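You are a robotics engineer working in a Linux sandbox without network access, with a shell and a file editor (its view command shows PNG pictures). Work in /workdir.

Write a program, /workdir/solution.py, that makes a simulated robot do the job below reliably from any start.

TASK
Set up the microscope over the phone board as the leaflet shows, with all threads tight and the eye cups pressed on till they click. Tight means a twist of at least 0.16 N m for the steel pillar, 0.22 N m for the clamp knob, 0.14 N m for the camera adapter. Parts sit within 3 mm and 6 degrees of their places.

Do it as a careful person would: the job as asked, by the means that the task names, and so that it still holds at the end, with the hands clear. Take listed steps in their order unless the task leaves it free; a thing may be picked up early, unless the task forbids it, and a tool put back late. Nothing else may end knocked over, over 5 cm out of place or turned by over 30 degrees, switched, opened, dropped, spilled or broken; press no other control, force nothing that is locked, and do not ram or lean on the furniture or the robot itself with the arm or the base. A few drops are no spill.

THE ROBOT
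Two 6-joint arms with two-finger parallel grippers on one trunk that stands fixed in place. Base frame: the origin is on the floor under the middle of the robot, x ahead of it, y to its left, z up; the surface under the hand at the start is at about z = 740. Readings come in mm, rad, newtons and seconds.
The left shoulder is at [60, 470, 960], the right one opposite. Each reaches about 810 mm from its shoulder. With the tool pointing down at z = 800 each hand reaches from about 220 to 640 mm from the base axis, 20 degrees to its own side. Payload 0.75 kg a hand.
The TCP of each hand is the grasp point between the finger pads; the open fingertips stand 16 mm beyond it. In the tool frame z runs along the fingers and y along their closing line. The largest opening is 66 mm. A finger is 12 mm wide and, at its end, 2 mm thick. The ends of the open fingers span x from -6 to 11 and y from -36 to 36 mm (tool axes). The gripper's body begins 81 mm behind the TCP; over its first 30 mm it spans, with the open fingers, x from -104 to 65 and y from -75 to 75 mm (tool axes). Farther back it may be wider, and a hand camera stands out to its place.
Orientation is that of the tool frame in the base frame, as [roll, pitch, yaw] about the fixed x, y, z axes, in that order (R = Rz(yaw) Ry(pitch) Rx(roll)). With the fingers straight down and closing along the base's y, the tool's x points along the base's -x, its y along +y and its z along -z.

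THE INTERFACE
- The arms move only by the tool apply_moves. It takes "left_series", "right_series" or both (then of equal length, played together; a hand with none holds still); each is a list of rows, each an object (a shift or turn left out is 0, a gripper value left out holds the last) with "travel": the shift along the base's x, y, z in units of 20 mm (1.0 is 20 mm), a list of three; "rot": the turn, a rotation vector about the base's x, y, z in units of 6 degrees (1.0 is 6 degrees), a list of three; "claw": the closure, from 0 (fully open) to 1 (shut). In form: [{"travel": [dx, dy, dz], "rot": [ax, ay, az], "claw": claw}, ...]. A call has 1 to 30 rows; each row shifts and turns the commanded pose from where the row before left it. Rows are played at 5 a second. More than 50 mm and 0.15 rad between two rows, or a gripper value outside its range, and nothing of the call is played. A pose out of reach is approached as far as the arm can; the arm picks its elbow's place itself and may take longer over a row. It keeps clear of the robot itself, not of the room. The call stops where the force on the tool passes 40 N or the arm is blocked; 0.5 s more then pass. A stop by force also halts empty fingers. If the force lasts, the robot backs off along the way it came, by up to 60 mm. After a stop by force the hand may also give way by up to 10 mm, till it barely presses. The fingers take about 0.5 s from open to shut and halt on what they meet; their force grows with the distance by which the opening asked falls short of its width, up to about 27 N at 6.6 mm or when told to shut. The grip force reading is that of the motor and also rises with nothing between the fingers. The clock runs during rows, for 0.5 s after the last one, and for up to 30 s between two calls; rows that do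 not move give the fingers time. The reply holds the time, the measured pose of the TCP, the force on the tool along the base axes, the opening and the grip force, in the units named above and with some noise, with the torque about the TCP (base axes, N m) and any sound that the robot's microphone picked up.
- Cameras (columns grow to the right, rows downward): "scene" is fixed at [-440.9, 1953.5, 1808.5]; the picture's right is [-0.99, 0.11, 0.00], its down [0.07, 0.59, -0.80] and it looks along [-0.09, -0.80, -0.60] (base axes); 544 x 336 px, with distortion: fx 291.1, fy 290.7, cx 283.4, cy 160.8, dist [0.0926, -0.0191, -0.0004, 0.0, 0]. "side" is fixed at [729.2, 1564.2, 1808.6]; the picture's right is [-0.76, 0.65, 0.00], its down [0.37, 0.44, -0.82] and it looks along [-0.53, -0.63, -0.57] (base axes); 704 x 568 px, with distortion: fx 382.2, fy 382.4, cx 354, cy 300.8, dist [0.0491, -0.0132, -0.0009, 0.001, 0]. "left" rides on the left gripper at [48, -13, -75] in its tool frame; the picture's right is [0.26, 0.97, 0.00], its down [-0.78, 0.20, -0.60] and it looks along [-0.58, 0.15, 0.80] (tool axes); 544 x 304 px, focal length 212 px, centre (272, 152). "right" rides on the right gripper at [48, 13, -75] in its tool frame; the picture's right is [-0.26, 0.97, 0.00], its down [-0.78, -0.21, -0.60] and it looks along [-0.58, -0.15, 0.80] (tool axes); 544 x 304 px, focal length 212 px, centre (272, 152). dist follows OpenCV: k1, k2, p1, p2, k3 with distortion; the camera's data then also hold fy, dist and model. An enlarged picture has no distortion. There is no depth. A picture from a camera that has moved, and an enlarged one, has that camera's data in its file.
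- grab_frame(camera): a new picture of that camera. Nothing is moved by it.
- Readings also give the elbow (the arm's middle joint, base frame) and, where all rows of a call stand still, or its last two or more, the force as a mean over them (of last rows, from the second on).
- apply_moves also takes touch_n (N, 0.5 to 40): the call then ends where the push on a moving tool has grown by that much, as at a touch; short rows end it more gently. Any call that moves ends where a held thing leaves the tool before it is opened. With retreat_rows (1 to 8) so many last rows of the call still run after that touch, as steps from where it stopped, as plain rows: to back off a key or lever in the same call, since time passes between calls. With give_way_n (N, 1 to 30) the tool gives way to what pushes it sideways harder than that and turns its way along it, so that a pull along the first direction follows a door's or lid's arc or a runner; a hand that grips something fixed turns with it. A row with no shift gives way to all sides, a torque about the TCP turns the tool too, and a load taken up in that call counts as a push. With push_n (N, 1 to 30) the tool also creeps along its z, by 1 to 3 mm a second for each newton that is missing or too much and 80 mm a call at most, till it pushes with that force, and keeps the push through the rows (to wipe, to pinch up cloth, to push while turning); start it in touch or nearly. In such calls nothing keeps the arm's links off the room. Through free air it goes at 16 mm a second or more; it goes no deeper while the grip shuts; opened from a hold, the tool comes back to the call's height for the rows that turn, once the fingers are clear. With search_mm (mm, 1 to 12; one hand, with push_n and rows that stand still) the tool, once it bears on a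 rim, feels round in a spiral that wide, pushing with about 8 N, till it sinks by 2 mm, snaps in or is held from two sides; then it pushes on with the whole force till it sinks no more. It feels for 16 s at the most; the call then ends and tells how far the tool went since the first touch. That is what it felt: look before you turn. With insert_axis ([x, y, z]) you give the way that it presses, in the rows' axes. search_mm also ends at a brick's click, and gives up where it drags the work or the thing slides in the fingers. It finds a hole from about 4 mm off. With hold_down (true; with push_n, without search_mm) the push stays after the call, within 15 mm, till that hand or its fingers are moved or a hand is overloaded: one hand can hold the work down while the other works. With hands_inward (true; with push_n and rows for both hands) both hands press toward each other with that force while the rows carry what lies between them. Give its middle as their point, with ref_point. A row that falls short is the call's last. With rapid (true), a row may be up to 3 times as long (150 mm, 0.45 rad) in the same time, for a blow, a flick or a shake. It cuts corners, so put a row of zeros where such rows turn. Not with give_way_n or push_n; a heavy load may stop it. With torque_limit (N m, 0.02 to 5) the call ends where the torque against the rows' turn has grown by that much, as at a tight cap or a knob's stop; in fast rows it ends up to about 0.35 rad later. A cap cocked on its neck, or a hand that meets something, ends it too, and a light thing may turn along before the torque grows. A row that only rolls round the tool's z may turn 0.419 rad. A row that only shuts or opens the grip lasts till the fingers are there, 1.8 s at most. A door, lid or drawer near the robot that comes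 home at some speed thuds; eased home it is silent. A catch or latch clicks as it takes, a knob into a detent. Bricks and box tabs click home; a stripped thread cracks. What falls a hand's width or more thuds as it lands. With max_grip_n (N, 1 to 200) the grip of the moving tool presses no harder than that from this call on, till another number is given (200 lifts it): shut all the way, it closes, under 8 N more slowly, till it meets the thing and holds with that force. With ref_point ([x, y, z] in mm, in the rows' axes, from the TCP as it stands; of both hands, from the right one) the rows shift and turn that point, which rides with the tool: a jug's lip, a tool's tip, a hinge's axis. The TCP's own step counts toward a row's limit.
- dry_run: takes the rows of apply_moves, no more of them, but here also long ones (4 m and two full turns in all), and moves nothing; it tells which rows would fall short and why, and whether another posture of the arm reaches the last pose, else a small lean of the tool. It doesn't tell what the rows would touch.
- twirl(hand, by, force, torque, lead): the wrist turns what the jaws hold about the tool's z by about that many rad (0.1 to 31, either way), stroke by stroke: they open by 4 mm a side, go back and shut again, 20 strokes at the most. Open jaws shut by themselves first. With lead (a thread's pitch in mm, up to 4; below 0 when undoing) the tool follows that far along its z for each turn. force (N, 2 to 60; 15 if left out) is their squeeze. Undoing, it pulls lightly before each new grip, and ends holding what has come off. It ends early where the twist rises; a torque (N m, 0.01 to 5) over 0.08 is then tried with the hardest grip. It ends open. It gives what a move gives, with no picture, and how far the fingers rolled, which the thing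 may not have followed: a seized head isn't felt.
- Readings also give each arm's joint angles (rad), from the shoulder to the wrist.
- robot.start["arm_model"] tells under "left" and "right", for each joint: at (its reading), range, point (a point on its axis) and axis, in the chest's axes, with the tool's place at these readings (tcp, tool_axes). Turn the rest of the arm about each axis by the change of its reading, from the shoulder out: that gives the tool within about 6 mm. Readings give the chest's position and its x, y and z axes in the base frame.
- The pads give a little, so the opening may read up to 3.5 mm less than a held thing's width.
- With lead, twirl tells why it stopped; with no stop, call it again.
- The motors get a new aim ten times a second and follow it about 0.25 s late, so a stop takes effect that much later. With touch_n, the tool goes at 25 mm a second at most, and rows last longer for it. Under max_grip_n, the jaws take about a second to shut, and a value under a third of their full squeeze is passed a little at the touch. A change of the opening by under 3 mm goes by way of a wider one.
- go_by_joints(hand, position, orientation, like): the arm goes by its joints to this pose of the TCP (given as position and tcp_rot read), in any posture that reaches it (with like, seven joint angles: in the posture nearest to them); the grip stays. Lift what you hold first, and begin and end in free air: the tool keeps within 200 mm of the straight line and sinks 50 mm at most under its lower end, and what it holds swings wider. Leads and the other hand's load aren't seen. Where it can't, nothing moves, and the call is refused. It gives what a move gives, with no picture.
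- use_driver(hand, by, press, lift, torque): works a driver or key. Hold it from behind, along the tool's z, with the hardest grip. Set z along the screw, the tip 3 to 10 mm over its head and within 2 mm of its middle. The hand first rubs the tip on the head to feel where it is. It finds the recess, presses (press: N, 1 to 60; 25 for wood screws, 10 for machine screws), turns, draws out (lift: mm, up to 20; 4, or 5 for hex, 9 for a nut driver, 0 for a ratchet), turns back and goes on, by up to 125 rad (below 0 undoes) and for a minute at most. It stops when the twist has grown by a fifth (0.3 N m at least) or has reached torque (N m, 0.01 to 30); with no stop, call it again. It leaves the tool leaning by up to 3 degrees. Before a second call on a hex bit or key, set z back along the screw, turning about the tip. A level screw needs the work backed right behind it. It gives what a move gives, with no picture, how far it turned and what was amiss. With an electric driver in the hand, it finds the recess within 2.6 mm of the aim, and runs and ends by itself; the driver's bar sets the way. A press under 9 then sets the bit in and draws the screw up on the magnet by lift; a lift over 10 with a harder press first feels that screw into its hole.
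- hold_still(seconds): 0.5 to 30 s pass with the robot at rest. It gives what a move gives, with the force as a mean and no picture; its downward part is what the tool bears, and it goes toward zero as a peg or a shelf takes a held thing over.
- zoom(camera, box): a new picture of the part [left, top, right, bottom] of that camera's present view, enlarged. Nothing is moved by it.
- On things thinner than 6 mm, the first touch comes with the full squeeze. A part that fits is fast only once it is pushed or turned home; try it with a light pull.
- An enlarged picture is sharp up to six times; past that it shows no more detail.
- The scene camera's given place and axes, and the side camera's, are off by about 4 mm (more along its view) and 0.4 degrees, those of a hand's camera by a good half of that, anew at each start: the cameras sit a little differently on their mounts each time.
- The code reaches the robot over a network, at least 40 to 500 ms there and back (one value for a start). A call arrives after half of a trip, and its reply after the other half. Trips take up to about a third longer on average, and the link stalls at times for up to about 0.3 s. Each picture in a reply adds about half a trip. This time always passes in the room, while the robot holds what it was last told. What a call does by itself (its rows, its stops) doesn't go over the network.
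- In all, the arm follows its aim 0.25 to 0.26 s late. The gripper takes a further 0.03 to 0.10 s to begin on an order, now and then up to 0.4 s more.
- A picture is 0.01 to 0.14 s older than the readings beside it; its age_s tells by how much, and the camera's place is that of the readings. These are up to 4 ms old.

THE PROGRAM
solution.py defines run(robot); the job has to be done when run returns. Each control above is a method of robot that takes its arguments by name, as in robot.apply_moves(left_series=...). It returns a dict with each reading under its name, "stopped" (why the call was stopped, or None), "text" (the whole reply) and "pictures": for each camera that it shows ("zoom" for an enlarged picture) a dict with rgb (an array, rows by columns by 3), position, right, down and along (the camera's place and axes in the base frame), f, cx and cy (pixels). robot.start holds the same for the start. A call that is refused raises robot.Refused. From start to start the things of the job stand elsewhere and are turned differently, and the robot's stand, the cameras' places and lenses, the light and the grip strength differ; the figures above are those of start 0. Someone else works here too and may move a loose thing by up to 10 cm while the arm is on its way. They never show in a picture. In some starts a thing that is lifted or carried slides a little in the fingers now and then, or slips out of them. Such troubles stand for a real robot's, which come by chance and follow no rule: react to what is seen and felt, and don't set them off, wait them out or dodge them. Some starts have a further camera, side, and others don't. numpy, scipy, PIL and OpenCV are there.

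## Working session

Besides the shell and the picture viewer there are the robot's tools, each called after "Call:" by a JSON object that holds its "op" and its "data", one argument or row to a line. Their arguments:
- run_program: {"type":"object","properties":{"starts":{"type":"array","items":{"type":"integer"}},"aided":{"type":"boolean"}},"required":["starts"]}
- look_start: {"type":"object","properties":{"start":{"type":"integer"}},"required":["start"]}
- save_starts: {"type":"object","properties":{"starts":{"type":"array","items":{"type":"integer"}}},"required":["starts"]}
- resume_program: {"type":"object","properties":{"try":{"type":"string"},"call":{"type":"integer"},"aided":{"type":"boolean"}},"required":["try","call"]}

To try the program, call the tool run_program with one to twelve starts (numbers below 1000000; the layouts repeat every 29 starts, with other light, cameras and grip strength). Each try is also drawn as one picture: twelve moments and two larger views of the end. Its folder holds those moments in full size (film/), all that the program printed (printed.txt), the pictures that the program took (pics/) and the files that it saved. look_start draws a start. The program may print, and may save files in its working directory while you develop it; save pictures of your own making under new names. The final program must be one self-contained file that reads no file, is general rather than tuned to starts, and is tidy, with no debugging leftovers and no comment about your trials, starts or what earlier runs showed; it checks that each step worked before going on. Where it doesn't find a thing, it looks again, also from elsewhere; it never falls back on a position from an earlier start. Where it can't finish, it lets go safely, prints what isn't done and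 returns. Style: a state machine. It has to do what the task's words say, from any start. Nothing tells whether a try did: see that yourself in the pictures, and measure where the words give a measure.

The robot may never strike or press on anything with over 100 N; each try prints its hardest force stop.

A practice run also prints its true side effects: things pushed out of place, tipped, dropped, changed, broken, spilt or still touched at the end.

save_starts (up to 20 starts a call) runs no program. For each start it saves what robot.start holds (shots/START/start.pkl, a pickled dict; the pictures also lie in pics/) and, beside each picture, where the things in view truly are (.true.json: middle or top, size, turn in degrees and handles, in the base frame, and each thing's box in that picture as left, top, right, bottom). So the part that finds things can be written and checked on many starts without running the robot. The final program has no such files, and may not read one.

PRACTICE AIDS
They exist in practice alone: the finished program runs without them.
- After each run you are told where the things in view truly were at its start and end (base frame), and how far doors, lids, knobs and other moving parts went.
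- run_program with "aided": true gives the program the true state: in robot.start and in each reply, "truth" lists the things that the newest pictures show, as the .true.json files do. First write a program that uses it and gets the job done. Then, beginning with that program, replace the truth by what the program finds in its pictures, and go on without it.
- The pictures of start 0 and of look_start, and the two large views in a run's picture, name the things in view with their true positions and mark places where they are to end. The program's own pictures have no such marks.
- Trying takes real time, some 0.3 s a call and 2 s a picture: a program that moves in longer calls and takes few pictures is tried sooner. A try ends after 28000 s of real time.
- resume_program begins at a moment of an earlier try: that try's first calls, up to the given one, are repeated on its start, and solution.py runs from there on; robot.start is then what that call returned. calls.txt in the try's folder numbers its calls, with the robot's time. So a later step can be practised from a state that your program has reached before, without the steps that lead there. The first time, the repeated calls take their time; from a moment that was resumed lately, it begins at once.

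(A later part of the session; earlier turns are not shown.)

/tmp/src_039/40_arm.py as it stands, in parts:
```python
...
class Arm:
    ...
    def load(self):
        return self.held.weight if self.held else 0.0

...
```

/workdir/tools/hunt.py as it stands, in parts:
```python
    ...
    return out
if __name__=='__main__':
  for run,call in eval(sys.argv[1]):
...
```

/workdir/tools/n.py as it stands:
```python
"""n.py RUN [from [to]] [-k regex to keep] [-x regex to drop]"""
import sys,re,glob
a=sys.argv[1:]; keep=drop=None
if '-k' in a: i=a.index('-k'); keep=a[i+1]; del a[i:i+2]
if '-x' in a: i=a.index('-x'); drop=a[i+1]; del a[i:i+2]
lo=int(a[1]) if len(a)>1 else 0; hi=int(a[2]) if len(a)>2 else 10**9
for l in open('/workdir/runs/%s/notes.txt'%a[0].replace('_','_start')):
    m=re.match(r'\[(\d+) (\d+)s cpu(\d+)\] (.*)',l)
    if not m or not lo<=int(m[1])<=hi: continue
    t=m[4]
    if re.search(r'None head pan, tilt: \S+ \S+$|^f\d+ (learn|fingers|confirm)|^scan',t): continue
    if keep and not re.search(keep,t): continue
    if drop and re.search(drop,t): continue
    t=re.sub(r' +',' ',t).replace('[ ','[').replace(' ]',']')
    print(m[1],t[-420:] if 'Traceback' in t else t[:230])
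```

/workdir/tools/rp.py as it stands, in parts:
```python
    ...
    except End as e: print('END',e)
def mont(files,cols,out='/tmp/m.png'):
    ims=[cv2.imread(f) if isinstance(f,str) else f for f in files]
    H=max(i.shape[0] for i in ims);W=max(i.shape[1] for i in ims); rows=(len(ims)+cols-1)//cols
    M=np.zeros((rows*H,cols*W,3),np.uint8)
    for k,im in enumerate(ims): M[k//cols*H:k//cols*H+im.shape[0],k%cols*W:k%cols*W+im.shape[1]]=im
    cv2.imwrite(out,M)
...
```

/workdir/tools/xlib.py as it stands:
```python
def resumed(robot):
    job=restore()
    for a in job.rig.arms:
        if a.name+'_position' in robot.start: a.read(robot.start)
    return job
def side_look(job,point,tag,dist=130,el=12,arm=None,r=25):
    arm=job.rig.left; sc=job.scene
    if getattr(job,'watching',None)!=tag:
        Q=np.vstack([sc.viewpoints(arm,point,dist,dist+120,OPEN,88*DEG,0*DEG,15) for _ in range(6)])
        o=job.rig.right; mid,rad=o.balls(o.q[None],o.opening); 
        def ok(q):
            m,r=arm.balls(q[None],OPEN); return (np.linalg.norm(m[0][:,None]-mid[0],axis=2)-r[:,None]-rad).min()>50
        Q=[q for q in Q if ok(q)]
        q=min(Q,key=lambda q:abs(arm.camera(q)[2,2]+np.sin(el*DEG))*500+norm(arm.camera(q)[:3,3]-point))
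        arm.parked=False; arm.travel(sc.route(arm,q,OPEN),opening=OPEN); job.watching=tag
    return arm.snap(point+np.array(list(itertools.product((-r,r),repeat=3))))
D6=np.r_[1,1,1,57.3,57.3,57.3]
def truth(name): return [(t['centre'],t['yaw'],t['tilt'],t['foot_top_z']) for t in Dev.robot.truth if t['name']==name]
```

```bash
cd /workdir; cat > tools/story.sh <<'E'
#!/bin/bash
python3 /workdir/tools/n.py "$@" -k 'SUSP|IDENT| plan [a-z]|TROUBLE|CHECK| table |DROPPED|GAVE|close |haul' -x 'stand|STATE' | sed 's/array//g; s/np.float64//g; s/; the commanded.*//; s/  */ /g' | cut -c1-210
E
bash tools/story.sh 044_4 | head -70
```

```text
112 f042 table stage mat 0.92 [-1.25 -0.05 0.63 -0.18 0. -0.02]
117 close 54.80 56 20.70
127 f045 table stage mat 0.92 [0.52 0.48 -0.56 0.07 0.01 0.04]
132 f046 table stage mat 0.91 [2.14 0.24 0.7 -0.45 -0.12 -0.25]
138 close 55.00 56 21.10
143 DROPPED stage mat [503.49 -64.74 784.49]
143 TROUBLE hover test drop
165 SUSPECTS [(([474.91, -25.67, 767.85]), (0.91))] [([473.0, -29.0, 772.0], 88.0, 19, [758.0, 786.0])]
174 IDENTIFIED [(([474.79, -29.67, 770.54]), ([0.32, -0.01, -0.95]), (0.9))] [([473.0, -29.0, 772.0], 88.0, 19, [758.0, 786.0])]
179 f067 table stage mat 0.96 [0.52 0.32 -0.42 0.68 -0.53 -0.08]
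187 close 54.90 56 20.70
208 SUSPECTS [(([343.26, -140.7 , 745.09]), (0.9))] [([342.0, -141.0, 745.0], 90.0, 180, [740.0, 749.0])]
217 IDENTIFIED [(([342.85, -141.21, 745.04]), ([-0., -0., -1.]), (0.9))] [([342.0, -141.0, 745.0], 90.0, 180, [740.0, 749.0])]
221 f081 table stage mat 0.93 [-0.36 -0.63 -0.41 0.01 0.05 -0.07]
228 close 54.80 56 20.90
249 SUSPECTS [(([337.76, -90.42, 744.05]), (0.93))] [([337.0, -90.0, 745.0], 119.0, 0, [740.0, 749.0])]
258 IDENTIFIED [(([337.62, -90.2 , 744.69]), ([-0. , -0.01, -1.]), (0.93))] [([337.0, -90.0, 745.0], 119.0, 0, [740.0, 749.0])]
261 f097 table stage mat 0.94 [0.32 -1.22 0.82 -0. 0.05 0.06]
273 close 54.80 56 21.00
293 SUSPECTS [(([338.56, -88.74, 744.07]), (0.92))] [([337.0, -89.0, 745.0], -59.0, 180, [740.0, 749.0])]
302 IDENTIFIED [(([338.18, -90.73, 745.11]), ([0., -0., -1.]), (0.9))] [([337.0, -89.0, 745.0], -59.0, 180, [740.0, 749.0])]
305 f113 table stage mat 0.94 [0.56 -0.07 -0.11 0.05 -0.06 -0.28]
312 close 55.10 56 20.90
316 TROUBLE hover the right arm was stopped: stopped in row 5 (right hand): the held thing left the tool
329 SUSPECTS [(([374.29, -16.83, 744.48]), (0.83))] [([375.0, -20.0, 754.0], -146.0, 168, [738.0, 769.0])]
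338 IDENTIFIED [(([375.4 , -19.97, 752.52]), ([-0.05, 0.05, -1.]), (0.88))] [([375.0, -20.0, 754.0], -146.0, 168, [738.0, 769.0])]
341 f128 table stage mat 0.46 [-0.77 -3.21 -0.09 -0.07 -0.01 -0.26]
341 TROUBLE take the stage mat is not where it was
358 SUSPECTS [(([375.94, -17.51, 750.47]), (0.85))] [([375.0, -20.0, 754.0], -146.0, 168, [738.0, 769.0])]
367 IDENTIFIED [(([376.19, -20.88, 755.23]), ([-0.14, 0.15, -0.98]), (0.94))] [([375.0, -20.0, 754.0], -146.0, 168, [738.0, 769.0])]
372 f142 table stage mat 0.95 [1.4 -0.01 0.81 -0.36 0.04 -0.26]
386 close 54.70 56 20.70
410 SUSPECTS [(([341.25, -140.78, 743.43]), (0.88))] [([343.0, -141.0, 745.0], -89.0, 0, [740.0, 749.0])]
420 IDENTIFIED [(([343.18, -142.3 , 750.61]), ([-0.01, -0. , -1.]), (0.93))] [([343.0, -141.0, 745.0], -89.0, 0, [740.0, 749.0])]
423 f156 table stage mat 0.84 [-1.68 -0.97 1.79 -0.19 -0.03 0.18]
429 close 54.50 56 21.20
455 SUSPECTS [(([333.68, -90.73, 743.7]), (0.92))] [([335.0, -90.0, 745.0], -60.0, 180, [740.0, 749.0])]
464 IDENTIFIED [(([334.53, -90.51, 743.64]), ([-0., 0., -1.]), (0.91))] [([335.0, -90.0, 745.0], -60.0, 180, [740.0, 749.0])]
467 f172 table stage mat 0.93 [-0.82 -1.61 -1.87 0.07 0.14 -0.11]
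472 close 54.90 56 21.00
494 SUSPECTS [(([426.41, -221.3 , 743.93]), (0.85))] [([427.0, -221.0, 745.0], 90.0, 0, [740.0, 749.0])]
504 IDENTIFIED [(([427.24, -223.01, 744.35]), ([0., 0., -1.]), (0.89))] [([427.0, -221.0, 745.0], 90.0, 0, [740.0, 749.0])]
507 f188 table stage mat 0.95 [0.58 -0.45 -0.24 -0.05 -0.01 0.02]
517 close 54.70 56 21.10
542 SUSPECTS [(([338.16, -89.01, 743.98]), (0.93))] [([337.0, -89.0, 745.0], 120.0, 180, [740.0, 749.0])]
551 IDENTIFIED [(([337.12, -90.35, 744.88]), ([0., -0., -1.]), (0.89))] [([337.0, -89.0, 745.0], 120.0, 180, [740.0, 749.0])]
554 f204 table stage mat 0.91 [-0.22 1.08 -0.78 0.24 -0.02 0.15]
559 close 54.80 56 21.00
585 SUSPECTS [(([427.46, -222.68, 743.89]), (0.9))] [([427.0, -221.0, 745.0], 90.0, 0, [740.0, 749.0])]
594 IDENTIFIED [(([427. , -222.82, 744.97]), ([-0., -0., -1.]), (0.88))] [([427.0, -221.0, 745.0], 90.0, 0, [740.0, 749.0])]
598 f220 table stage mat 0.94 [-0.53 0.58 0.29 0.01 0.02 0.18]
612 close 54.90 56 21.00
637 SUSPECTS [(([337.75, -91.18, 744.33]), (0.96))] [([337.0, -90.0, 745.0], 120.0, 180, [740.0, 749.0])]
647 IDENTIFIED [(([337.51, -90.62, 744.71]), ([-0., 0., -1.]), (0.93))] [([337.0, -90.0, 745.0], 120.0, 180, [740.0, 749.0])]
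650 f236 table stage mat 0.93 [0.36 -0.71 -1.05 0.09 0.06 0.09]
661 close 54.90 56 21.20
687 SUSPECTS [(([427.16, -223.42, 744.42]), (0.92))] [([427.0, -221.0, 745.0], -90.0, 0, [740.0, 749.0])]
698 IDENTIFIED [(([426.32, -222.34, 746.47]), ([-0.02, 0.01, -1.]), (0.94))] [([427.0, -221.0, 745.0], -90.0, 0, [740.0, 749.0])]
702 f252 table stage mat 0.94 [1.03 0.3 1.84 0.06 0.2 -0.12]
709 close 54.90 56 20.80
711 TROUBLE take the stage mat slipped out
729 SUSPECTS [(([427.9 , -221.86, 744.06]), (0.91))] [([428.0, -221.0, 745.0], -90.0, 0, [740.0, 749.0])]
739 IDENTIFIED [(([427. , -221.3 , 744.76]), ([-0., -0., -1.]), (0.91))] [([428.0, -221.0, 745.0], -90.0, 0, [740.0, 749.0])]
742 f266 table stage mat 0.95 [-0.85 -0.69 -0.21 -0.04 -0.01 0.01]
752 close 54.70 56 20.80
778 SUSPECTS [(([427.39, -219.42, 744.14]), (0.94))] [([428.0, -220.0, 745.0], -89.0, 180, [740.0, 749.0])]
787 IDENTIFIED [(([427.83, -221.73, 745.43]), ([-0., 0., -1.]), (0.91))] [([428.0, -220.0, 745.0], -89.0, 180, [740.0, 749.0])]
790 f282 table stage mat 0.92 [-0.13 1.07 -1.01 0.52 -0.02 0.21]
798 close 54.80 56 21.60
823 SUSPECTS [(([427.09, -222.52, 744.22]), (0.95))] [([427.0, -221.0, 745.0], -90.0, 0, [740.0, 749.0])]
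```

```bash
cd /workdir && cat > /tmp/v.py <<'E'
from rp import *
def sv(run,calls_,out='/tmp/m.png',cols=3):
    ims=[]
    for c in calls_:
        for d in pickle.load(open(f'/workdir/runs/{run}/survey{c:04d}.pkl','rb')):
            ims.append(cv2.imdecode(d['rgb'],1)[::-1,::-1,::-1].copy())
    mont(ims,cols,out)
if __name__=='__main__': sv(sys.argv[1].replace('_','_start'),[int(a) for a in sys.argv[2:]])
E
cp /tmp/v.py tools/sview.py; tools/py tools/sview.py 044_4 217 258 504
```

```text
(no output)
```

View /tmp/m.png

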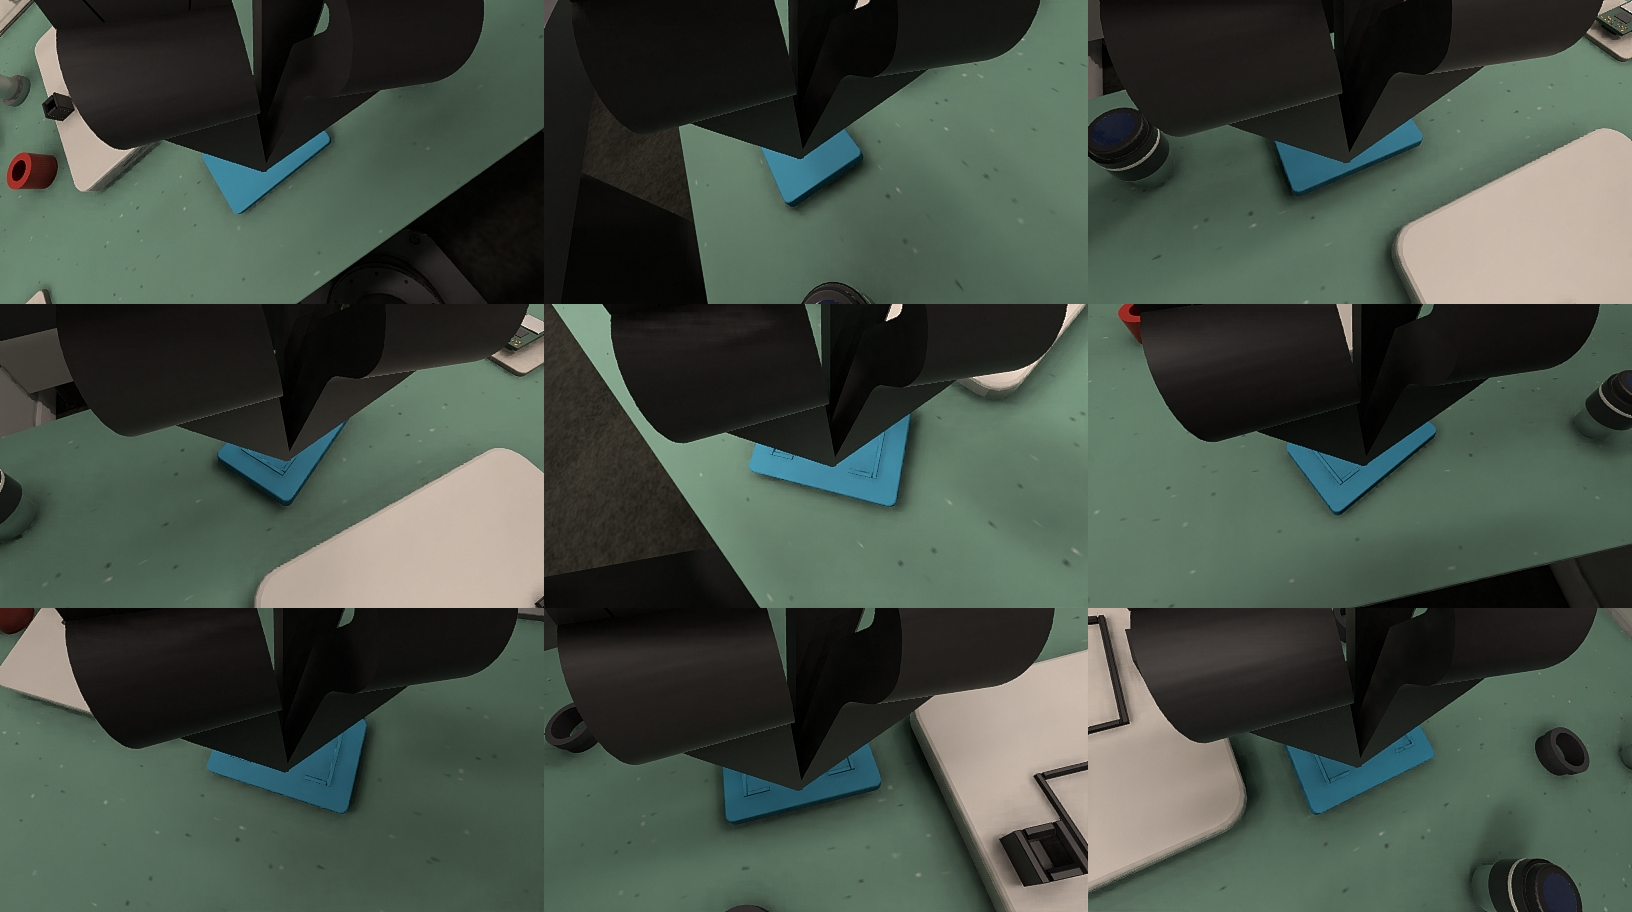

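```bash
cd /workdir && sed -i "s/-k 'SUSP|IDENT| plan \[a-z\]|/-k 'IDENT| plan [a-z]|/; s/-x 'stand|STATE'/-x 'f[0-9]* stand|STATE'/; s/ plan \[a-z\]|/plan [a-z]|/" tools/story.sh; bash tools/story.sh 044_1 | cut -c1-190 | head -120
```

```text
98 plan red collar right tilt 45 hold 6 total 13.83 pick 4.76 put 1.70 stop 4 [462. -616. 740.] aside for red collar
101 f041 table red collar 0.95 [-2.6 1.23 0.83 0.01 0.03 -0.]
108 close 33.90 36 23.40
119 f044 table red collar 0.95 [0.22 -0.26 -0.18 -0.08 0.26 0.]
119 plan stage mat left tilt 0 hold 3 total 15.75 pick 2.34 put 2.39 stop 6 [414. 38. 740.]
124 f045 table stage mat 0.92 [-1.57 -2.59 0.9 -0.21 -0.01 0.17]
129 close 54.40 56 22.70
139 f048 table stage mat 0.91 [-0.23 -0.06 -0.08 0.13 0.06 0.04]
139 plan stage mat right tilt 12 hold 4 total 5.44 pick 2.67 put 2.54 stop 0 [457.05 -117.74 758.]
144 f049 table stage mat 0.90 [0.3 -0.98 -0.92 -0.01 0.06 -0.1]
149 close 54.50 56 23.40
164 CHECK stage mat [0.14 -0.3 0.06 0.2 -0.05 -0.23] [([453.0, -115.0, 763.0], 90.0, 0, [758.0, 767.0])]
164 plan phone board left tilt 0 hold 3 total 16.96 pick 1.52 put 2.96 stop 1 [390. 20. 740.]
169 f056 table phone board 0.90 [-0.35 -0.72 0.73 -0.06 -0.04 0.1]
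176 close 25.20 26 23.00
187 f059 table phone board 0.90 [0.1 0.22 -0.87 -0.67 -0.04 0.06]
187 plan phone board right tilt 12 hold 4 total 6.61 pick 2.56 put 3.83 stop 0 [457.59 -118.62 766.]
192 f060 table phone board 0.96 [-0.41 -1.64 -0.42 -0.48 -0.1 -0.38]
197 close 25.00 26 22.70
200 TROUBLE hover the right arm was stopped: stopped in row 9 (right hand): the held thing left the tool
223 IDENTIFIED [(([432.75, -54.99, 765.91]), ([0.06, -0.2 , 0.98]), (0.82))] [([428.0, -51.0, 764.0], -91.0, 11, [756.0, 772.0])]
223 TROUBLE plan no way was found to bring the phone board to its place
223 plan phone board right tilt 12 hold 4 total 17.11 pick 13.05 put 3.83 stop 0 [457.48 -117.54 766.]
226 f089 table phone board 0.92 [0.25 1.06 -1.04 -0.18 0.42 0.01]
236 TROUBLE take something is in the right hand's way
263 IDENTIFIED [(([432.73, -54.61, 765.01]), ([0.01, -0.2 , 0.98]), (0.86))] [([428.0, -51.0, 764.0], -91.0, 11, [756.0, 772.0])]
263 plan phone board left tilt 12 hold 12 total 29.54 pick 13.71 put 3.08 stop 12 [390. 20. 740.]
268 f114 table phone board 0.89 [-0.05 0.18 -0.42 0.27 0.25 -0.05]
281 TROUBLE take something is in the left hand's way
310 IDENTIFIED [(([432.57, -54.05, 764.94]), ([-0.01, -0.2 , 0.98]), (0.86))] [([428.0, -51.0, 764.0], -91.0, 11, [756.0, 772.0])]
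310 plan phone board left tilt 12 hold 12 total 34.91 pick 19.21 put 3.29 stop 86 [342. -4. 740.]
315 f144 table phone board 0.86 [0.3 -0.28 -0.21 0.27 0.15 -0.51]
328 TROUBLE take something is in the left hand's way
355 IDENTIFIED [(([432.8 , -53.84, 764.99]), ([-0.01, -0.18, 0.98]), (0.8))] [([428.0, -51.0, 764.0], -91.0, 11, [756.0, 772.0])]
355 plan phone board right tilt 22 hold 5 total 25.25 pick 19.83 put 4.65 stop 0 [457.52 -118.79 766.]
360 f174 table phone board 0.95 [0.39 0.12 -0.61 -0.52 -0.2 -0.12]
371 close 0.10 26 17.10
371 TROUBLE take the fingers did not close on the part
398 IDENTIFIED [(([432.78, -54.57, 764.96]), ([0.09, -0.19, 0.98]), (0.83))] [([428.0, -51.0, 764.0], -90.0, 11, [756.0, 772.0])]
398 plan phone board right tilt -12 hold 10 total 18.44 pick 13.77 put 3.84 stop 0 [457.48 -118.27 766.]
402 f192 table phone board 0.92 [-0.75 -0.03 -0.73 -0.04 0.01 0.6]
416 close 0.10 26 18.30
416 TROUBLE take the fingers did not close on the part
442 IDENTIFIED [(([432.03, -54.9 , 766.31]), ([0.02, -0.2 , 0.98]), (0.9))] [([428.0, -51.0, 764.0], -91.0, 11, [756.0, 772.0])]
442 plan phone board left tilt -12 hold 2 total 28.08 pick 11.65 put 3.06 stop 12 [390. 20. 740.]
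447 f213 table phone board 0.88 [0.59 1.79 -0.45 -0.01 -0.13 0.46]
458 TROUBLE take the left arm was stopped: stopped in row 1 (left hand): the held thing left the tool
458 GAVE UP phone board
458 plan spot lamp right tilt 50 hold 70 total 14.71 pick 2.84 put 3.17 stop 69 [456.5 -184.18 758.7]
463 f214 table spot lamp 0.89 [0.18 1.27 0.59 2.4 -0.1 -0.9]
468 close 14.80 13.80 23.40
602 TROUBLE put the spot lamp does not go in
702 CHECK spot lamp [-0.23 -0.01 0.38 -0.02 0.21 -0.2] [([448.0, -180.0, 798.0], -180.0, 0, [758.0, 839.0])]
702 plan spot lamp right tilt 50 hold 129 total 1.20 pick 0.33 put 0.36 stop 0 [456.06 -51.38 758.7]
712 close 13.40 13.80 23.00
717 DROPPED spot lamp [372.68 -167.33 789.82]
717 TROUBLE hover test drop
744 IDENTIFIED [(([382. , -163.61, 767.19]), ([0.03, 1. , 0.06]), (0.78))] [([576.0, -490.0, 748.0], -18.0, 87, [735.0, 761.0]), ([377.0, -160.0, 766.0], 121.0, 87, [753.0, 779.0])]
744 plan spot lamp right tilt 60 hold 75 total 17.15 pick 3.09 put 4.59 stop 70 [456.44 -183.03 758.7]
748 f327 table spot lamp 0.87 [-0.3 0.89 0.27 2.28 0.07 2.48]
759 close 12.90 13.80 23.00
774 CHECK spot lamp [-0.21 -0.15 0.35 -0.13 0.36 -0.25] [([448.0, -180.0, 798.0], 179.0, 0, [758.0, 839.0])]
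774 plan spot lamp right tilt -42 hold 95 total 1.74 pick 0.41 put 0.36 stop 0 [456.22 -51.17 758.7]
783 close 13.70 13.80 22.90
800 CHECK spot lamp [0.4 -0.01 -0.8 0.26 -0.85 0.35] [([452.0, -53.0, 798.0], -89.0, 0, [758.0, 839.0])]
833 IDENTIFIED [(([431.23, -52.86, 765.14]), ([0. , -0.19, 0.98]), (0.88))] [([427.0, -49.0, 764.0], -90.0, 11, [756.0, 772.0])]
833 TROUBLE plan no way was found to bring the phone board to its place
833 TROUBLE plan no way was found to bring the phone board to its place
833 TROUBLE plan no way was found to bring the phone board to its place
833 TROUBLE plan no way was found to bring the phone board to its place
833 TROUBLE plan no way was found to bring the phone board to its place
833 TROUBLE plan no way was found to bring the phone board to its place
833 TROUBLE plan no way was found to bring the phone board to its place
833 TROUBLE plan no way was found to bring the phone board to its place
```

```bash
cd /workdir && cat src/70_plan.py
```

```text
# --------------------------------------------------------------------------
# Planning: how to hold each part, and by which stops it gets to its place
# --------------------------------------------------------------------------

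class Hold:
    """A way to hold a part: the tool's pose in the part's frame, and the width between the pads."""

    def __init__(self, point, bite, width, azimuth, tilt, dislike=0.0):
        slant = (tilt + 90) % 180 - 90
        pad = (3.6 + 3 * np.sign(slant) * (bite < 3), 0, TIP - bite)
        self.T = shift(*point) @ turn_z(azimuth * DEG) @ turn_y((180 - tilt) * DEG) @ shift(*-np.array(pad))
        self.point, self.pad, self.width, self.tilt = np.array(point, float), shift(*pad), width, tilt
        self.opening = min(OPEN, width + 18, 1.6 * width)
        self.cost, self.firm = (slant / 25 if bite < 3 else tilt / 70) ** 2 + 0.6 * (tilt < 0) + dislike, dislike < 2


def holds(name, *ways):
    """Those of the given ways at which the hand fits round the part."""
    every = [Hold(point, bite, width, azimuth, tilt, *more) for point, bite, width, azimuths, tilts, *more in ways
             for azimuth in azimuths for tilt in tilts]

    def fits(hold):
        finger = np.vstack([FINGER_BALLS + (0, width / 2 + 0.6, 0, 0) for width in (hold.width, hold.opening)])
        balls = np.vstack([finger, finger * (1, -1, 1, 1), PALM_BALLS, (48, 0, -80, 28)])
        return (SHAPES[name].distance(apply(hold.T, balls[:, :3])) > balls[:, 3]).all()
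    return [hold for hold in every if fits(hold)]


TILTS, STEEP = (-40, -25, -12, 0, 12, 22, 32, 42), (-35, -20, 0, 15, 25, 35, 45, 55)
FALLEN, INVERTED, TURNING = (-135, -90, -60, -45, 48, 65, 90, 135, 180), (-158, 158, 180), (-138, -132, 132, 138)
HOLDS = {name: holds(name, *ways) for name, ways in {
    "stage mat": [((0, 0, 3), 1.5, 56, [90], TILTS), ((0, 0, 5), 1.5, 56, [90], INVERTED, 2.0)]
    + [((0, y, 5), 1.5, 56, [90], TURNING, 2.0) for y in (30, -30)],
    "phone board": [((0, 0, 1.4), 1.2, 26, [90, 270], TILTS), ((0, 0, 2.2), 1.2, 26, [90, 270], INVERTED, 2.0)]
    + [((0, y, 2.2), 1.2, 26, [90, 270], TURNING, 2.0) for y in (19, -19)],
    "spot lamp": [((0, 0, 38), 4, 13.8, (68, 78, 90, 102, 112, 248, 258, 270, 282, 292),
                   (-90, -70, -42, 35, 50, 70, 90)),
                  ((0, 0, 28), 3.2, 13.8, (68, 80, 90, 100, 112, 248, 260, 270, 280, 292), (-58, -50, 50, 60)),
                  ((0, 0, 38), 4, 13.8, [*range(-50, 51, 10), *range(130, 231, 10)], (-55, -42, 50, 70)),
                  ((0, 0, 38), 4, 13.8, (75, 90, 105, 255, 270, 285), (-130, -110, 110, 130), 2.0),
                  ((0, 0, 23), 3.5, 13.8, (75, 90, 105, 255, 270, 285), (-130, -110, -90, 90, 110, 130), 2.0)],
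    "steel pillar": [((0, 0, 85), 10, 28, [0], (33, 39, 45, 52)), ((0, 0, 140), 6, 19.9, [0], (0, 30, 55, 63, 70), 2.0),
                     ((0, 0, 146), 6, 19.9, [0], (77, 85), 2.0),
                     ((0, 0, 70), 6, 28, [0], (-90, -60, 60, 75, 90, 115), 2.0)],
    "red collar": [((0, 0, 12), 7, 36, [0], STEEP), ((0, 0, 12), 5, 36, [0], FALLEN, 2.0)],
    "focus arm": [((-14, 0, 30), 5, 32, [0, 180], TILTS + (50, 56)),
                  ((0, 0, 24), 9, 36, [-30, -15, 15, 30, 150, 165, 195, 210], TILTS, 1.9),
                  ((-14, 0, 19), 4, 32, [0, 180], FALLEN, 2.0), ((0, 0, 16), 5, 36, [0, 180], (-135, -125, 125, 135), 2.0)]
    + [((-37, y, 22), 7, 30, [90, 270], (-25, 22, 42, 90), 6.0) for y in (27.5, -27.5)],
    "brass washer": [((0, 0, 2.2), 1.3, 32, [0], TILTS)],
    "clamp knob": [((0, 0, 15.5), 5, 39.6, [0], STEEP), ((0, 0, 16), 4, 39.6, [0], FALLEN, 2.0)],
    "microscope head": [((14, 0, 80), 10, 55.2, [0, 180], TILTS), ((PORT_X, 0, 103.5), 4, 25.8, range(0, 360, 30), TILTS),
                        ((0, 0, 34), 6, 49.6, range(0, 360, 45), (-90, 65, 90, 130), 2.0),
                        ((14, 0, 74), 8, 55.2, [0, 180], FALLEN, 2.0)],
    "camera adapter": [((0, 0, 19), 8, 30, [0], STEEP), ((0, 0, 19), 5, 30, [0], FALLEN, 2.0)],
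    "blue camera": [((0, 0, 34), 8, 38, [0], STEEP), ((0, 0, 34), 5, 38, [0], FALLEN, 2.0)],
    "eyepiece": [((0, 0, 33), 7, 30, [0], STEEP), ((0, 0, 33), 5, 30, [0], FALLEN, 2.0)],
    "eye cup": [((0, 0, 12), 3.5, 36, [0], TILTS), ((0, 0, 11), 3.5, 36, [0], FALLEN, 2.0)],
}.items()}
GUIDES = holds("microscope head", ((14, 0, 80), 10, 55.2, [0, 180], TILTS),
               ((PORT_X, 0, 125), 8, 30, range(0, 360, 15), (60, 68, 76, 84), 2.0))
SPIN = 15 * DEG
BACK = 45.0


def tipped(name):
    """Poses on one edge from which an overturned part, once let go, sinks onto its foot; each with its cost."""
    low, high = SHAPES[name].low, SHAPES[name].high
    if name == "focus arm":
        ways = [(turn_y(a * DEG), shift(high[0] if a > 0 else low[0], 0, 0), a) for a in (-58, -40, 25, 45)]
    else:
        ways = [(turn_x(a * DEG), shift(0, low[1] if a > 0 else high[1], 0), a) for a in (-72, -62, 62, 72)]
    return [(edge @ turn @ inv(edge), abs(a) / 20) for turn, edge, a in ways]


def symmetries(name):
    turns = np.arange(24) * SPIN if name in ROUND else [0, np.pi] if name == "stage mat" else [0]
    return np.array([turn_z(a) for a in turns])


class Place:
    """Where a part may rest: on the table, or on a host from which it comes free `rise` mm higher,
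    but for a thin `tip`. A thread takes it at the height `catch`. From a place where it cannot
    stand, the part sinks to the place `then`."""

    def __init__(self, seat, host=None, rise=0.0, tip=0.0, catch=0.0, pitch=0.0, twist=0.0, click=False):
        self.seat, self.host, self.rise, self.over = seat, host, rise, rise + tip + 16
        self.catch, self.pitch, self.twist, self.click = catch, pitch, twist, click
        self.then, self.cost = self, 2.0 * bool(host)

    @property
    def T(self):
        return self.host.T @ self.seat if self.host else self.seat

    @property
    def shallow(self):
        return self.rise < 4

    def lifted(self, height):
        """The change of pose that draws a part off this place."""
        return pose(p=height * (self.T[:3, 2] if self.host else UP))


class Leg:
    """One carry. `pick` and `put` are the turns about its own axis at which the part is met. Its `goal`
    starts where the place was `sighted`; `gap` is the room that the hand has there."""

    def __init__(self, thing, arm, hold, source, pick, target, put):
        self.thing, self.arm, self.hold = thing, arm, hold
        self.source, self.pick, self.target, self.put = source, pick, target, put
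        self.goal = self.sighted = target.T @ put
        self.gap, self.tries, self.fast = 0.0, 0, not (target.twist or target.click)

    def tool(self, height):
        """The tool's pose that has the held part so far over its goal."""
        return self.goal @ shift(0, 0, height) @ inv(self.arm.held.T)

    def foot(self):
        """Where the held part is, seen from its goal."""
        return (inv(self.goal) @ self.arm.tool() @ self.arm.held.T)[:3, 3]

    def comply(self):
        """Moves the goal most of the way to where the place has pushed and tilted the part."""
        level = shift(0, 0, self.foot()[2])
        miss = offset(self.goal @ level, self.arm.tool() @ self.arm.held.T)
        self.goal = self.goal @ level @ nudge(miss * (0.6, 0.6, 0, 0.3, 0.3, 0)) @ inv(level)


def swings(scene, arm, thing, hold, seat, catch):
    """From each of 72 turns round a thread's axis: how far the hand can swing clockwise, and how far back."""
    turns, free = np.array([turn_z(k * SPIN / 3) for k in range(72)]), np.ones(72, bool)
    for height in (0, catch):
        q = arm.solve(seat @ shift(0, 0, height) @ turns @ hold.T)
        free &= (leeway(q) > 0.12) & (abs(q - np.roll(q, 1, 0)).max(1) < 0.45)
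        free &= scene.gaps(*arm.balls(q, hold.opening), scene.obstacles(thing)).min(0) > 2
    return [np.cumprod([np.roll(free, way * k) for k in range(1, 37)], axis=0).sum(0) * SPIN / 3 for way in (1, -1)]


class Planner:
    STOP = 5.0

    def __init__(self, rig, scene):
        self.arms, self.scene, self.failures, self.daring = rig.arms, scene, [], 0

    def awkwardness(self, arm, tools, opening, obstacles, weight=0.0):
        """A cost for each row of tool poses; infinite where one is out of reach or in the way of something.
        The more `daring`, the narrower are the margins."""
        q = arm.solve(tools)
        free = leeway(q).min(1)
        good = (free > 0.06 - 0.015 * self.daring) & (abs(np.diff(q, axis=1)).max((1, 2)) < 1.3)
        cost = np.where(good, 4 * np.exp(-np.maximum(free, -0.1) / 0.13), np.inf)
        cost += 170 * np.maximum(strain(q[:, 1], weight) - HARD, 0)
        if good.any():
            gaps = self.scene.gaps(*arm.balls(q[good].reshape(-1, 6), opening), obstacles)
            gaps = gaps.reshape(len(gaps), good.sum(), -1).min(2)
            tightness = 3 * np.exp(-np.maximum(gaps, 0) / 6) - 4 * np.minimum(gaps, 0)
            cost[good] += np.where(gaps > -2 - 0.6 * self.daring, tightness, np.inf).sum(0)
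        for failed, T in self.failures:
            cost += 6 * (failed is arm) * (abs(tools[:, 0] - T) * (1, 1, 1, 0.015) < 0.3).all((1, 2))
        return cost

    def costs(self, thing, place, obstacles=None, options=None):
        """The cost of meeting the part at a place, for each arm, hold and symmetry."""
        obstacles = obstacles or self.scene.obstacles(thing)
        options, turns = options or HOLDS[thing.name], symmetries(thing.name)
        tools = place.T @ turns @ np.array([hold.T for hold in options])[:, None]
        tools = np.stack([tools @ shift(0, 0, -BACK), tools, place.lifted(place.over + 9) @ tools], 2)
        costs = np.zeros((len(self.arms),) + tools.shape[:2])
        for opening in {hold.opening for hold in options}:
            same = np.array([hold.opening == opening for hold in options])
            for k, arm in enumerate(self.arms):
                cost = self.awkwardness(arm, tools[same].reshape(-1, 3, 4, 4), opening, obstacles, thing.weight)
                costs[k, same] = cost.reshape(-1, len(turns))
        return costs

    def ends(self, thing, target):
        """Like costs, but for building the part in: that takes a firm hold, and room to swing for a thread."""
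        costs = self.costs(thing, target) + np.array([0, 2.0])[:, None, None]
        costs[:, [not hold.firm for hold in HOLDS[thing.name]]] = np.inf
        for k, h in zip(*np.nonzero(np.isfinite(costs.min(2)) & bool(target.twist))):
            swing = swings(self.scene, self.arms[k], thing, HOLDS[thing.name][h], target.T, target.catch)[0][::3]
            costs[k, h] += np.where(swing < 40 * DEG, np.inf, 12 / np.clip(swing, 0.1, 3) - 4)
        return costs

    def aside(self, leg, bare):
        """A leg that takes the held part to the handiest free spot on the table, or else back."""
        actual, k = copy.copy(leg.hold), self.arms.index(leg.arm)
        actual.T = inv(leg.arm.held.T)
        places = [place for place in self.stops(leg.thing, bare, [leg.arm], leg.thing.name in ROUND) if not place.host]
        for hold in (actual, leg.hold):
            costs = np.array([self.costs(leg.thing, place, options=[hold])[k, 0] + place.cost for place in places])
            if np.isfinite(costs).any():
                stop, turn = np.unravel_index(costs.argmin(), costs.shape)
                return Leg(leg.thing, leg.arm, leg.hold, leg.source, leg.pick, places[stop],
                           symmetries(leg.thing.name)[turn])
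        if leg.source.host:
            raise Trouble(f"there is nowhere to put the {leg.thing.name} down")
        return Leg(leg.thing, leg.arm, leg.hold, leg.source, leg.pick, leg.source, leg.pick)

    def guide(self, head, target):
        """The handiest way to grip the mounted head and move it to its place."""
        def cost(way):
            arm, hold = way
            tools = np.array([[head.T @ hold.T @ shift(0, 0, -back) for back in (BACK, BACK / 2, 0)]])
            return self.awkwardness(arm, tools, hold.opening, self.scene.obstacles(head))[0] + hold.cost
        arm, hold = min(itertools.product(self.arms, GUIDES), key=cost)
        if not np.isfinite(cost((arm, hold))):
            raise Trouble("the head cannot be gripped")
        note("guide", arm.name, hold.width, hold.tilt, GUIDES.index(hold), cost((arm, hold)))  # DEV
        return Leg(head, arm, hold, Place(head.seat, head.host, 44), EYE, target, EYE)

    def stops(self, thing, bare, arms, wide=False):
        """Places where the part may be put down on its way, in reach of the given arms; a `wide` choice
        has more of them, and tighter ones."""
        count, least = (24, 10) if wide else (12 if thing.name in ROUND else 7, 16)
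        rest = LYING[int(thing.T[2, 1] < 0)] if thing.name == "spot lamp" else EYE
        turns = [0] if thing.name in ROUND else range(0, 180 if thing.name == "stage mat" else 360, 30)
        rests = resting(thing.name, [rest], turns)
        if thing.name in ROUND and thing.T[2, 2] < 0.5:
            rests = np.vstack([rests, resting(thing.name, filter(lying, toppled(thing.name)), range(0, 360, 45))])
        elif thing.T[2, :3] @ rest[2, :3] < 0.8:
            lies = [max(toppled(thing.name), key=lambda T: T[2, :3] @ thing.T[2, :3])]
            lies += toppled(thing.name)[:1] * bool(thing.name == "microscope head" and thing.T[2, 2] < -0.5)
            rests = np.vstack([rests, resting(thing.name, lies, range(0, 360, 45))])
        reach = np.max([np.linalg.norm(bare - arm.shoulder, axis=1) for arm in arms], axis=0)
        bare, reach = bare[reach < 730], reach[reach < 730]
        patches, others = thing.shape.patches[::5, :3], self.scene.obstacles(thing)
        room = np.array([self.scene.gaps(bare[:, None] + apply(T, patches), 0.0, others)[1:].min(0, initial=Scene.FAR)
                         for T in rests])
        merit = np.minimum(room.max(0), 40) - 0.15 * abs(reach - 520) - 0.5 * np.maximum(280 - bare[:, 0], 0)
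        merit[room.max(0) < least] = -np.inf
        places = []
        for _ in range(count):
            if merit.max(initial=-np.inf) > -np.inf:
                k = merit.argmax()
                merit[np.linalg.norm(bare - bare[k], axis=1) < 45] = -np.inf
                places += [Place(pose(p=bare[k]) @ T) for T in rests[room[:, k] >= least]]
        if thing.name in ("stage mat", "phone board", "focus arm") and thing.T[2, 2] < 0.5:
            upright = [place for place in places if place.T[2, 2] > 0.99][:72]
            for flat, (change, cost) in itertools.product(upright, tipped(thing.name)):
                places.append(Place(flat.T @ change))
                places[-1].then, places[-1].cost = flat, cost
        if thing.name == "spot lamp":
            base = self.scene.base
            for y in (SOCKET_Y, -SOCKET_Y):
                seat = shift(STAGE_X, y, SOCKET_FLOOR)
                if not any(t.host is base and t is not thing and norm(t.seat[:3, 3] - seat[:3, 3]) < 5
                           for t in self.scene.things):
                    places += [Place(seat @ turn_z(a * np.pi / 2), base, 15.3) for a in range(4)]
        return places

    def plan(self, thing, source, target, bare, direct=None, wide=False):
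        """The cost and the first leg of the cheapest way from the source to the target.
        `direct` says whether the part must, or must not, get there in one carry."""
        own = np.array([hold.cost for hold in HOLDS[thing.name]]) + np.array([[0.0], [0.3]])
        at_source, at_target = self.costs(thing, source), self.ends(thing, target)
        picks, puts = at_source.min(2) + own, at_target.min(2) + own
        places, costs = [target], [at_target]
        roundabout = (picks + puts - own).min() > puts.min() + self.STOP + 2
        if np.isfinite(picks.min()) and not direct and (roundabout or direct is False):
            arms = [self.arms[ends.min(1).argmin()] for ends in (picks, puts)]
            places += self.stops(thing, bare, arms, wide) + (self.stops(thing, bare, arms[1:]) if wide else [])
            costs += [self.costs(thing, place) + place.cost for place in places[1:]]
        least = np.array([cost.min(2) for cost in costs]).reshape(len(places), -1)
        hops = np.array([(least[places.index(place.then)] + least + own.ravel()).min(1) for place in places]) + self.STOP
        onward = np.r_[0, np.full(len(places) - 1, np.inf)]
        for _ in range(3):
            onward = np.minimum(onward, (hops + onward).min(1))
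        totals = picks.ravel() + least + onward[:, None]
        if direct is False:
            totals[0] = np.inf
        if totals.min() > 30 and not (direct or wide):
            return self.plan(thing, source, target, bare, direct, True)
        stop, way = np.unravel_index(totals.argmin(), totals.shape)
        k, h = np.unravel_index(way, own.shape)
        turns = symmetries(thing.name)
        leg = Leg(thing, self.arms[k], HOLDS[thing.name][h], source, turns[at_source[k, h].argmin()],
                  places[stop], turns[costs[stop][k, h].argmin()])
        leg.info = ("plan", thing.name, self.arms[k].name, "tilt", HOLDS[thing.name][h].tilt, "hold", h, "total", totals.min(), "pick", at_source[k, h].min(), "put", costs[stop][k, h].min(), "stop", stop, places[stop].T[:3, 3])  # DEV
        return totals.min(), leg
```

```bash
cd /workdir && bash tools/story.sh 044_18 | cut -c1-200 | awk '$1>900' | head -70; echo; bash tools/story.sh 044_18 | grep -c IDENT;  bash tools/story.sh 044_12 | grep TROUBLE | cut -c1-100; python3 tools/n.py 044_18 -k 'SUSP' | sed 's/array//g; s/np.float64//g; s/  */ /g' | tail -12 | cut -c1-250
```

```text
901 f337 table spot lamp 0.78 [0.58 3.84 -0.09 -0.62 -0.5 1.13]
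910 close 12.60 13.80 32.80
929 CHECK spot lamp [-0.52 -0.81 0.67 -0.6 0.57 0.52] [([448.0, -49.0, 798.0], -178.0, 0, [758.0, 839.0])]
929 plan spot lamp right tilt 50 hold 129 total 3.02 pick 2.15 put 0.36 stop 0 [444.3 -51.29 758.7]
937 close 13.40 13.80 33.60
942 DROPPED spot lamp [387.31 -130.99 815.27]
942 TROUBLE hover test drop
968 IDENTIFIED [(([473.47, -124.27, 769.62]), ([0.05, -1. , -0.03]), (0.82))] [([384.0, -530.0, 748.0], -79.0, 87, [735.0, 761.0]), ([482.0, -123.0, 773.0], -89.0, 100, [754.0, 791.0])]
968 plan spot lamp right tilt 90 hold 11 total 26.27 pick 8.57 put 1.83 stop 57 [560.44 -608.57 745.2] aside for spot lamp
971 f387 table spot lamp 0.83 [2.84 -7.53 2.33 -6.96 -0.88 11.36]
979 close 12.60 13.80 33.40
990 f394 table spot lamp 0.76 [-0.48 -1.2 0.51 0.13 -0.08 -2.73]
990 plan spot lamp right tilt 50 hold 42 total 4.18 pick 2.27 put 1.41 stop 0 [443.73 -50.95 758.7]
993 f399 table spot lamp 0.78 [0.08 0.32 0.45 -1.32 -0.06 -1.03]
1003 close 12.40 13.80 33.20
1021 CHECK spot lamp [-0.06 0.16 0.62 -0.05 0.28 0.22] [([453.0, -54.0, 798.0], -89.0, 0, [758.0, 839.0])]
1027 CHECK phone board [0.5 0.38 1.23 -0.33 -0.35 0.57] [([453.0, -114.0, 768.0], -90.0, 0, [766.0, 771.0])]
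1027 plan spot lamp right tilt 60 hold 67 total 9.19 pick 4.25 put 4.21 stop 0 [443.78 -183.73 758.7]
1030 f415 table spot lamp 0.82 [-2.12 2.24 -3.09 -1.41 1.03 0.98]
1037 close 12.40 13.80 32.80
1043 DROPPED spot lamp [450.53 -182.52 816.32]
1043 TROUBLE hover test drop
1093 IDENTIFIED [(([614.08, -123.38, 750.]), ([-0.07, 1. , -0.07]), (0.36)), (([623.04, -134.63, 749.26]), ([-0.49, 0.87, -0.05]), (0.3))] [([603.0, -112.0, 804.0], 54.0, 60, [769.0, 839.0]), ([4
1151 IDENTIFIED [(([700.32, -372.08, 767.92]), ([0.24, -0.93, 0.27]), (0.26))] [([634.0, -334.0, 857.0], -15.0, 104, [829.0, 884.0]), ([453.0, -54.0, 798.0], -89.0, 0, [758.0, 839.0])]
1161 IDENTIFIED [(([365.37, -73.86, 765.31]), ([-0. , 1. , 0.04]), (0.37)), (([364.5 , -76.23, 770.01]), ([0.48, 0.87, 0.12]), (0.37))] [([432.0, -86.0, 838.0], -49.0, 93, [823.0, 852.0]), ([451.
1161 TROUBLE seek the spot lamp was not found again
1186 IDENTIFIED [(([396.52, -31.2 , 763.72]), ([0.11, -0.98, 0.17]), (0.85))] [([405.0, -28.0, 765.0], 150.0, 84, [750.0, 780.0]), ([453.0, -54.0, 798.0], -90.0, 0, [758.0, 839.0])]
1186 plan spot lamp right tilt -50 hold 77 total 26.66 pick 6.01 put 6.04 stop 83 [443.73 -183.56 758.7]
1189 f623 table spot lamp 0.89 [-1.68 -6.63 -0.38 -3.91 1.04 2.14]
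1195 close 12.70 13.80 33.20
1211 CHECK spot lamp [-0.51 0.36 0.76 0.51 0.2 -0.98] [([453.0, -53.0, 798.0], -90.0, 0, [758.0, 839.0])]
1211 plan spot lamp right tilt -55 hold 100 total 6.48 pick 0.62 put 4.64 stop 0 [443.55 -182.98 758.7]
1219 close 12.60 13.80 32.90
1236 CHECK spot lamp [-0.42 -0.31 0.38 0.26 0.06 -0.28] [([453.0, -54.0, 798.0], -90.0, 0, [758.0, 839.0])]
1242 CHECK phone board [-0.35 0.5 0.06 -0.22 0.06 0.13] [([453.0, -114.0, 768.0], -90.0, 0, [766.0, 771.0])]
1242 plan steel pillar right tilt 33 hold 0 total 1.01 pick 0.02 put 0.76 stop 0 [533.58 -117.4 758.]
1245 f648 table steel pillar 0.71 [-1.72 3.97 1.32 -0.29 0.35 -0.]
1250 close 27.30 28 32.70
1255 DROPPED steel pillar [540.25 -107.18 808.76]
1255 TROUBLE hover test drop
1345 TROUBLE seek the steel pillar was not found again
1437 IDENTIFIED [(([621.02, -25.13, 764.19]), ([-0.02, -0.98, -0.18]), (0.73)), (([623.72, 19.81, 826.5]), ([0., -0., 1.]), (0.05))] [([630.0, -22.0, 763.0], 139.0, 100, [720.0, 805.0])]
1437 TROUBLE plan no way was found to bring the steel pillar to its place
1437 TROUBLE plan no way was found to bring the steel pillar to its place
1437 TROUBLE plan no way was found to bring the steel pillar to its place
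1437 TROUBLE plan no way was found to bring the steel pillar to its place
1437 TROUBLE plan no way was found to bring the steel pillar to its place
1437 TROUBLE plan no way was found to bring the steel pillar to its place

25
117 TROUBLE hover test drop
219 TROUBLE take the fingers did not close on the part
566 TROUBLE take the stage mat is not where it was
767 TROUBLE take the stage mat slipped out
1115 TROUBLE take the stage mat is not where it was
1272 TROUBLE take the fingers did not close on the part
1641 TROUBLE take the stage mat is not where it was
1673 TROUBLE take the fingers did not close on the part
858 SUSPECTS [(([260.55, 86.8 , 748.58]), (0.66))] [([269.0, 87.0, 749.0], -98.0, 12, [740.0, 757.0])]
959 SUSPECTS [(([473.76, -123.84, 768.29]), (0.73))] [([384.0, -530.0, 748.0], -79.0, 87, [735.0, 761.0]), ([482.0, -123.0, 773.0], -89.0, 100, [754.0, 791.0])]
1056 SUSPECTS [(([364.38, -91.5 , 771.67]), (0.23)), (([404.7 , -73.59, 766.04]), (0.12))] [([272.0, -186.0, 1031.0], 176.0, 76, [1011.0, 1051.0]), ([453.0, -54.0, 798.0], -89.0, 0, [758.0, 839.0])]
1080 SUSPECTS [(([648.95, -153.56, 765.14]), (0.6)), (([397.06, -93.59, 782.9]), (0.26)), (([348.57, -147.78, 757.46]), (0.17))] [([283.0, -419.0, 1062.0], 77.0, 80, [1041.0, 1084.0]), ([453
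1140 SUSPECTS [(([705.32, -350.13, 747.14]), (0.3)), (([397.06, -93.59, 782.9]), (0.26))] [([283.0, -418.0, 1062.0], 77.0, 79, [1039.0, 1084.0]), ([453.0, -54.0, 798.0], -89.0, 0, [758.0, 839.0])]
1177 SUSPECTS [(([397.51, -31.76, 762.16]), (0.8)), (([360.33, -56.98, 765.55]), (0.37))] [([405.0, -28.0, 765.0], 150.0, 84, [750.0, 780.0]), ([453.0, -54.0, 798.0], -90.0, 0, [758.0, 839.0])]
1276 SUSPECTS [(([618.31, -50.05, 818.75]), (0.32)), (([662.11, -200.83, 759.99]), (0.26)), (([648.07, -121.56, 753.89]), (0.07)), (([644.18, 15.54, 826.67]), (0.05))] [([630.
1307 SUSPECTS [(([612.42, -47.78, 822.84]), (0.18)), (([648.88, -123.3 , 752.71]), (0.06)), (([655.79, 56.66, 826.82]), (0.05))] [([630.0, -22.0, 763.0], 139.0, 100, [720.0, 805.0])]
1345 SUSPECTS [(([612.42, -47.78, 822.84]), (0.18)), (([648.9, -123.3, 752.7]), (0.06)), (([883.47, 187.18, 831.38]), (0.0))] [([630.0, -22.0, 763.0], 139.0, 100, [720.0, 805.0])]
1366 SUSPECTS [(([644.36, -60.45, 762.77]), (0.13)), (([570.59, -68.97, 824.67]), (0.15)), (([586.6 , 0.77, 833.37]), (0.14)), (([654.59, -152.76, 756.49]), (0.01))] [([630.0,
1392 SUSPECTS [(([608.52, -12.14, 761.61]), (0.19)), (([682.24, 66.54, 826.44]), (0.11)), (([627.33, 89.1 , 753.66]), (0.03)), (([659.15, -207.6 , 756.19]), (0.02))] [([630.0,
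1428 SUSPECTS [(([623.48, -25.88, 764.71]), (0.64)), (([794.32, -456.36, 846.61]), (0.14)), (([635.67, 43.22, 832.59]), (0.13)), (([657.19, -187.43, 757.19]), (0.0))] [([630.0
```

```bash
cd /workdir && cat tools/slips.py | head -40; python3 tools/slips.py '03[3-8]*' 2>&1 | cut -c1-200 | tail -40
```

```text
"""slips.py GLOB: where the hand was when things left it"""
import sys; sys.path.insert(0,'/workdir/tools')
from rp import *
for d in sorted(glob.glob('/workdir/runs/'+sys.argv[1])):
    run=os.path.basename(d)
    if not os.path.exists(d+'/calls.pkl'): continue
    C=calls(run); k0=first(run); last={}
    states=[(int(re.match(r'\[(\d+)',l).group(1)),l.split('STATE')[1].strip()) for l in open(d+'/notes.txt') if ' STATE ' in l]
    for k,(name,kw,r) in enumerate(C):
        if isinstance(r,dict) and 'left the tool' in r['text'] and name!='apply_moves': print(run,k+k0,name,r['text'][:150].replace('\n',' '))
        elif isinstance(r,dict) and 'left the tool' in r['text']:
            arm='left' if 'left_series' in kw else 'right'; rows=kw[arm+'_series']
            n=int(re.search(r'row (\d+)',r['text']).group(1)); st=[s for c,s in states if c<k+k0][-1]
            sp=[np.linalg.norm(x['travel'])*100 for x in rows]
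            print(run,k+k0,st,arm,'row',n,'of',len(rows),'from',np.round(last[arm]).astype(int),'at',np.round(r[arm+'_position']).astype(int),'speed %.0f'%sp[min(n,len(rows))-1],'open',r[arm+'_grip_width'],'t',r['time_s'],[l for l in r['text'].split('\n') if 'heard' in l])
        if isinstance(r,dict):
            for a in('left','right'):
                if a+'_position' in r: last[a]=r[a+'_position']
036_start12 160 hover phone board right row 25 of 25 from [303 -11 782] at [503 -67 805] speed 48 open 0.4 t 324.2 []
037_start3 1081 hover camera adapter right row 12 of 18 from [ 466 -226  792] at [ 551 -114 1043] speed 125 open 0.1 t 1716.2 ['heard: thud']
037_start7 224 hover spot lamp right row 8 of 29 from [ 379 -422  784] at [ 372 -404  821] speed 77 open 0.0 t 416.5 []
038_start12 217 hover spot lamp right row 14 of 30 from [ 460 -346  789] at [ 546 -301  898] speed 72 open 0.0 t 431.9 ['heard: thud']
038_start12 609 hover focus arm left row 1 of 15 from [462 237 810] at [462 236 810] speed 64 open 0.1 t 1155.3 []
038_start16 452 hover focus arm right row 15 of 17 from [258 120 800] at [387 -24 881] speed 122 open 0.0 t 801.8 []
038_start19 293 go_by_joints time_s: 543.3 left_position: [298.0, 431.6, 1080.2] left_tcp_rot: [3.138, -0.002, -3.135] left_wrist_force: [-0.5, 0.3, 0.3] left_moment: [0.0, 0.0, 0
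038_start3 206 hover phone board right row 15 of 15 from [295  80 787] at [527 -72 825] speed 60 open 0.0 t 368.1 []
038_start8 960 hover microscope head right row 9 of 30 from [ 554 -303  876] at [ 552 -329 1033] speed 52 open 0.0 t 1812.7 []
038_start9 175 hover phone board left row 21 of 29 from [295 266 792] at [358 -12 866] speed 71 open 0.1 t 323.5 []
```

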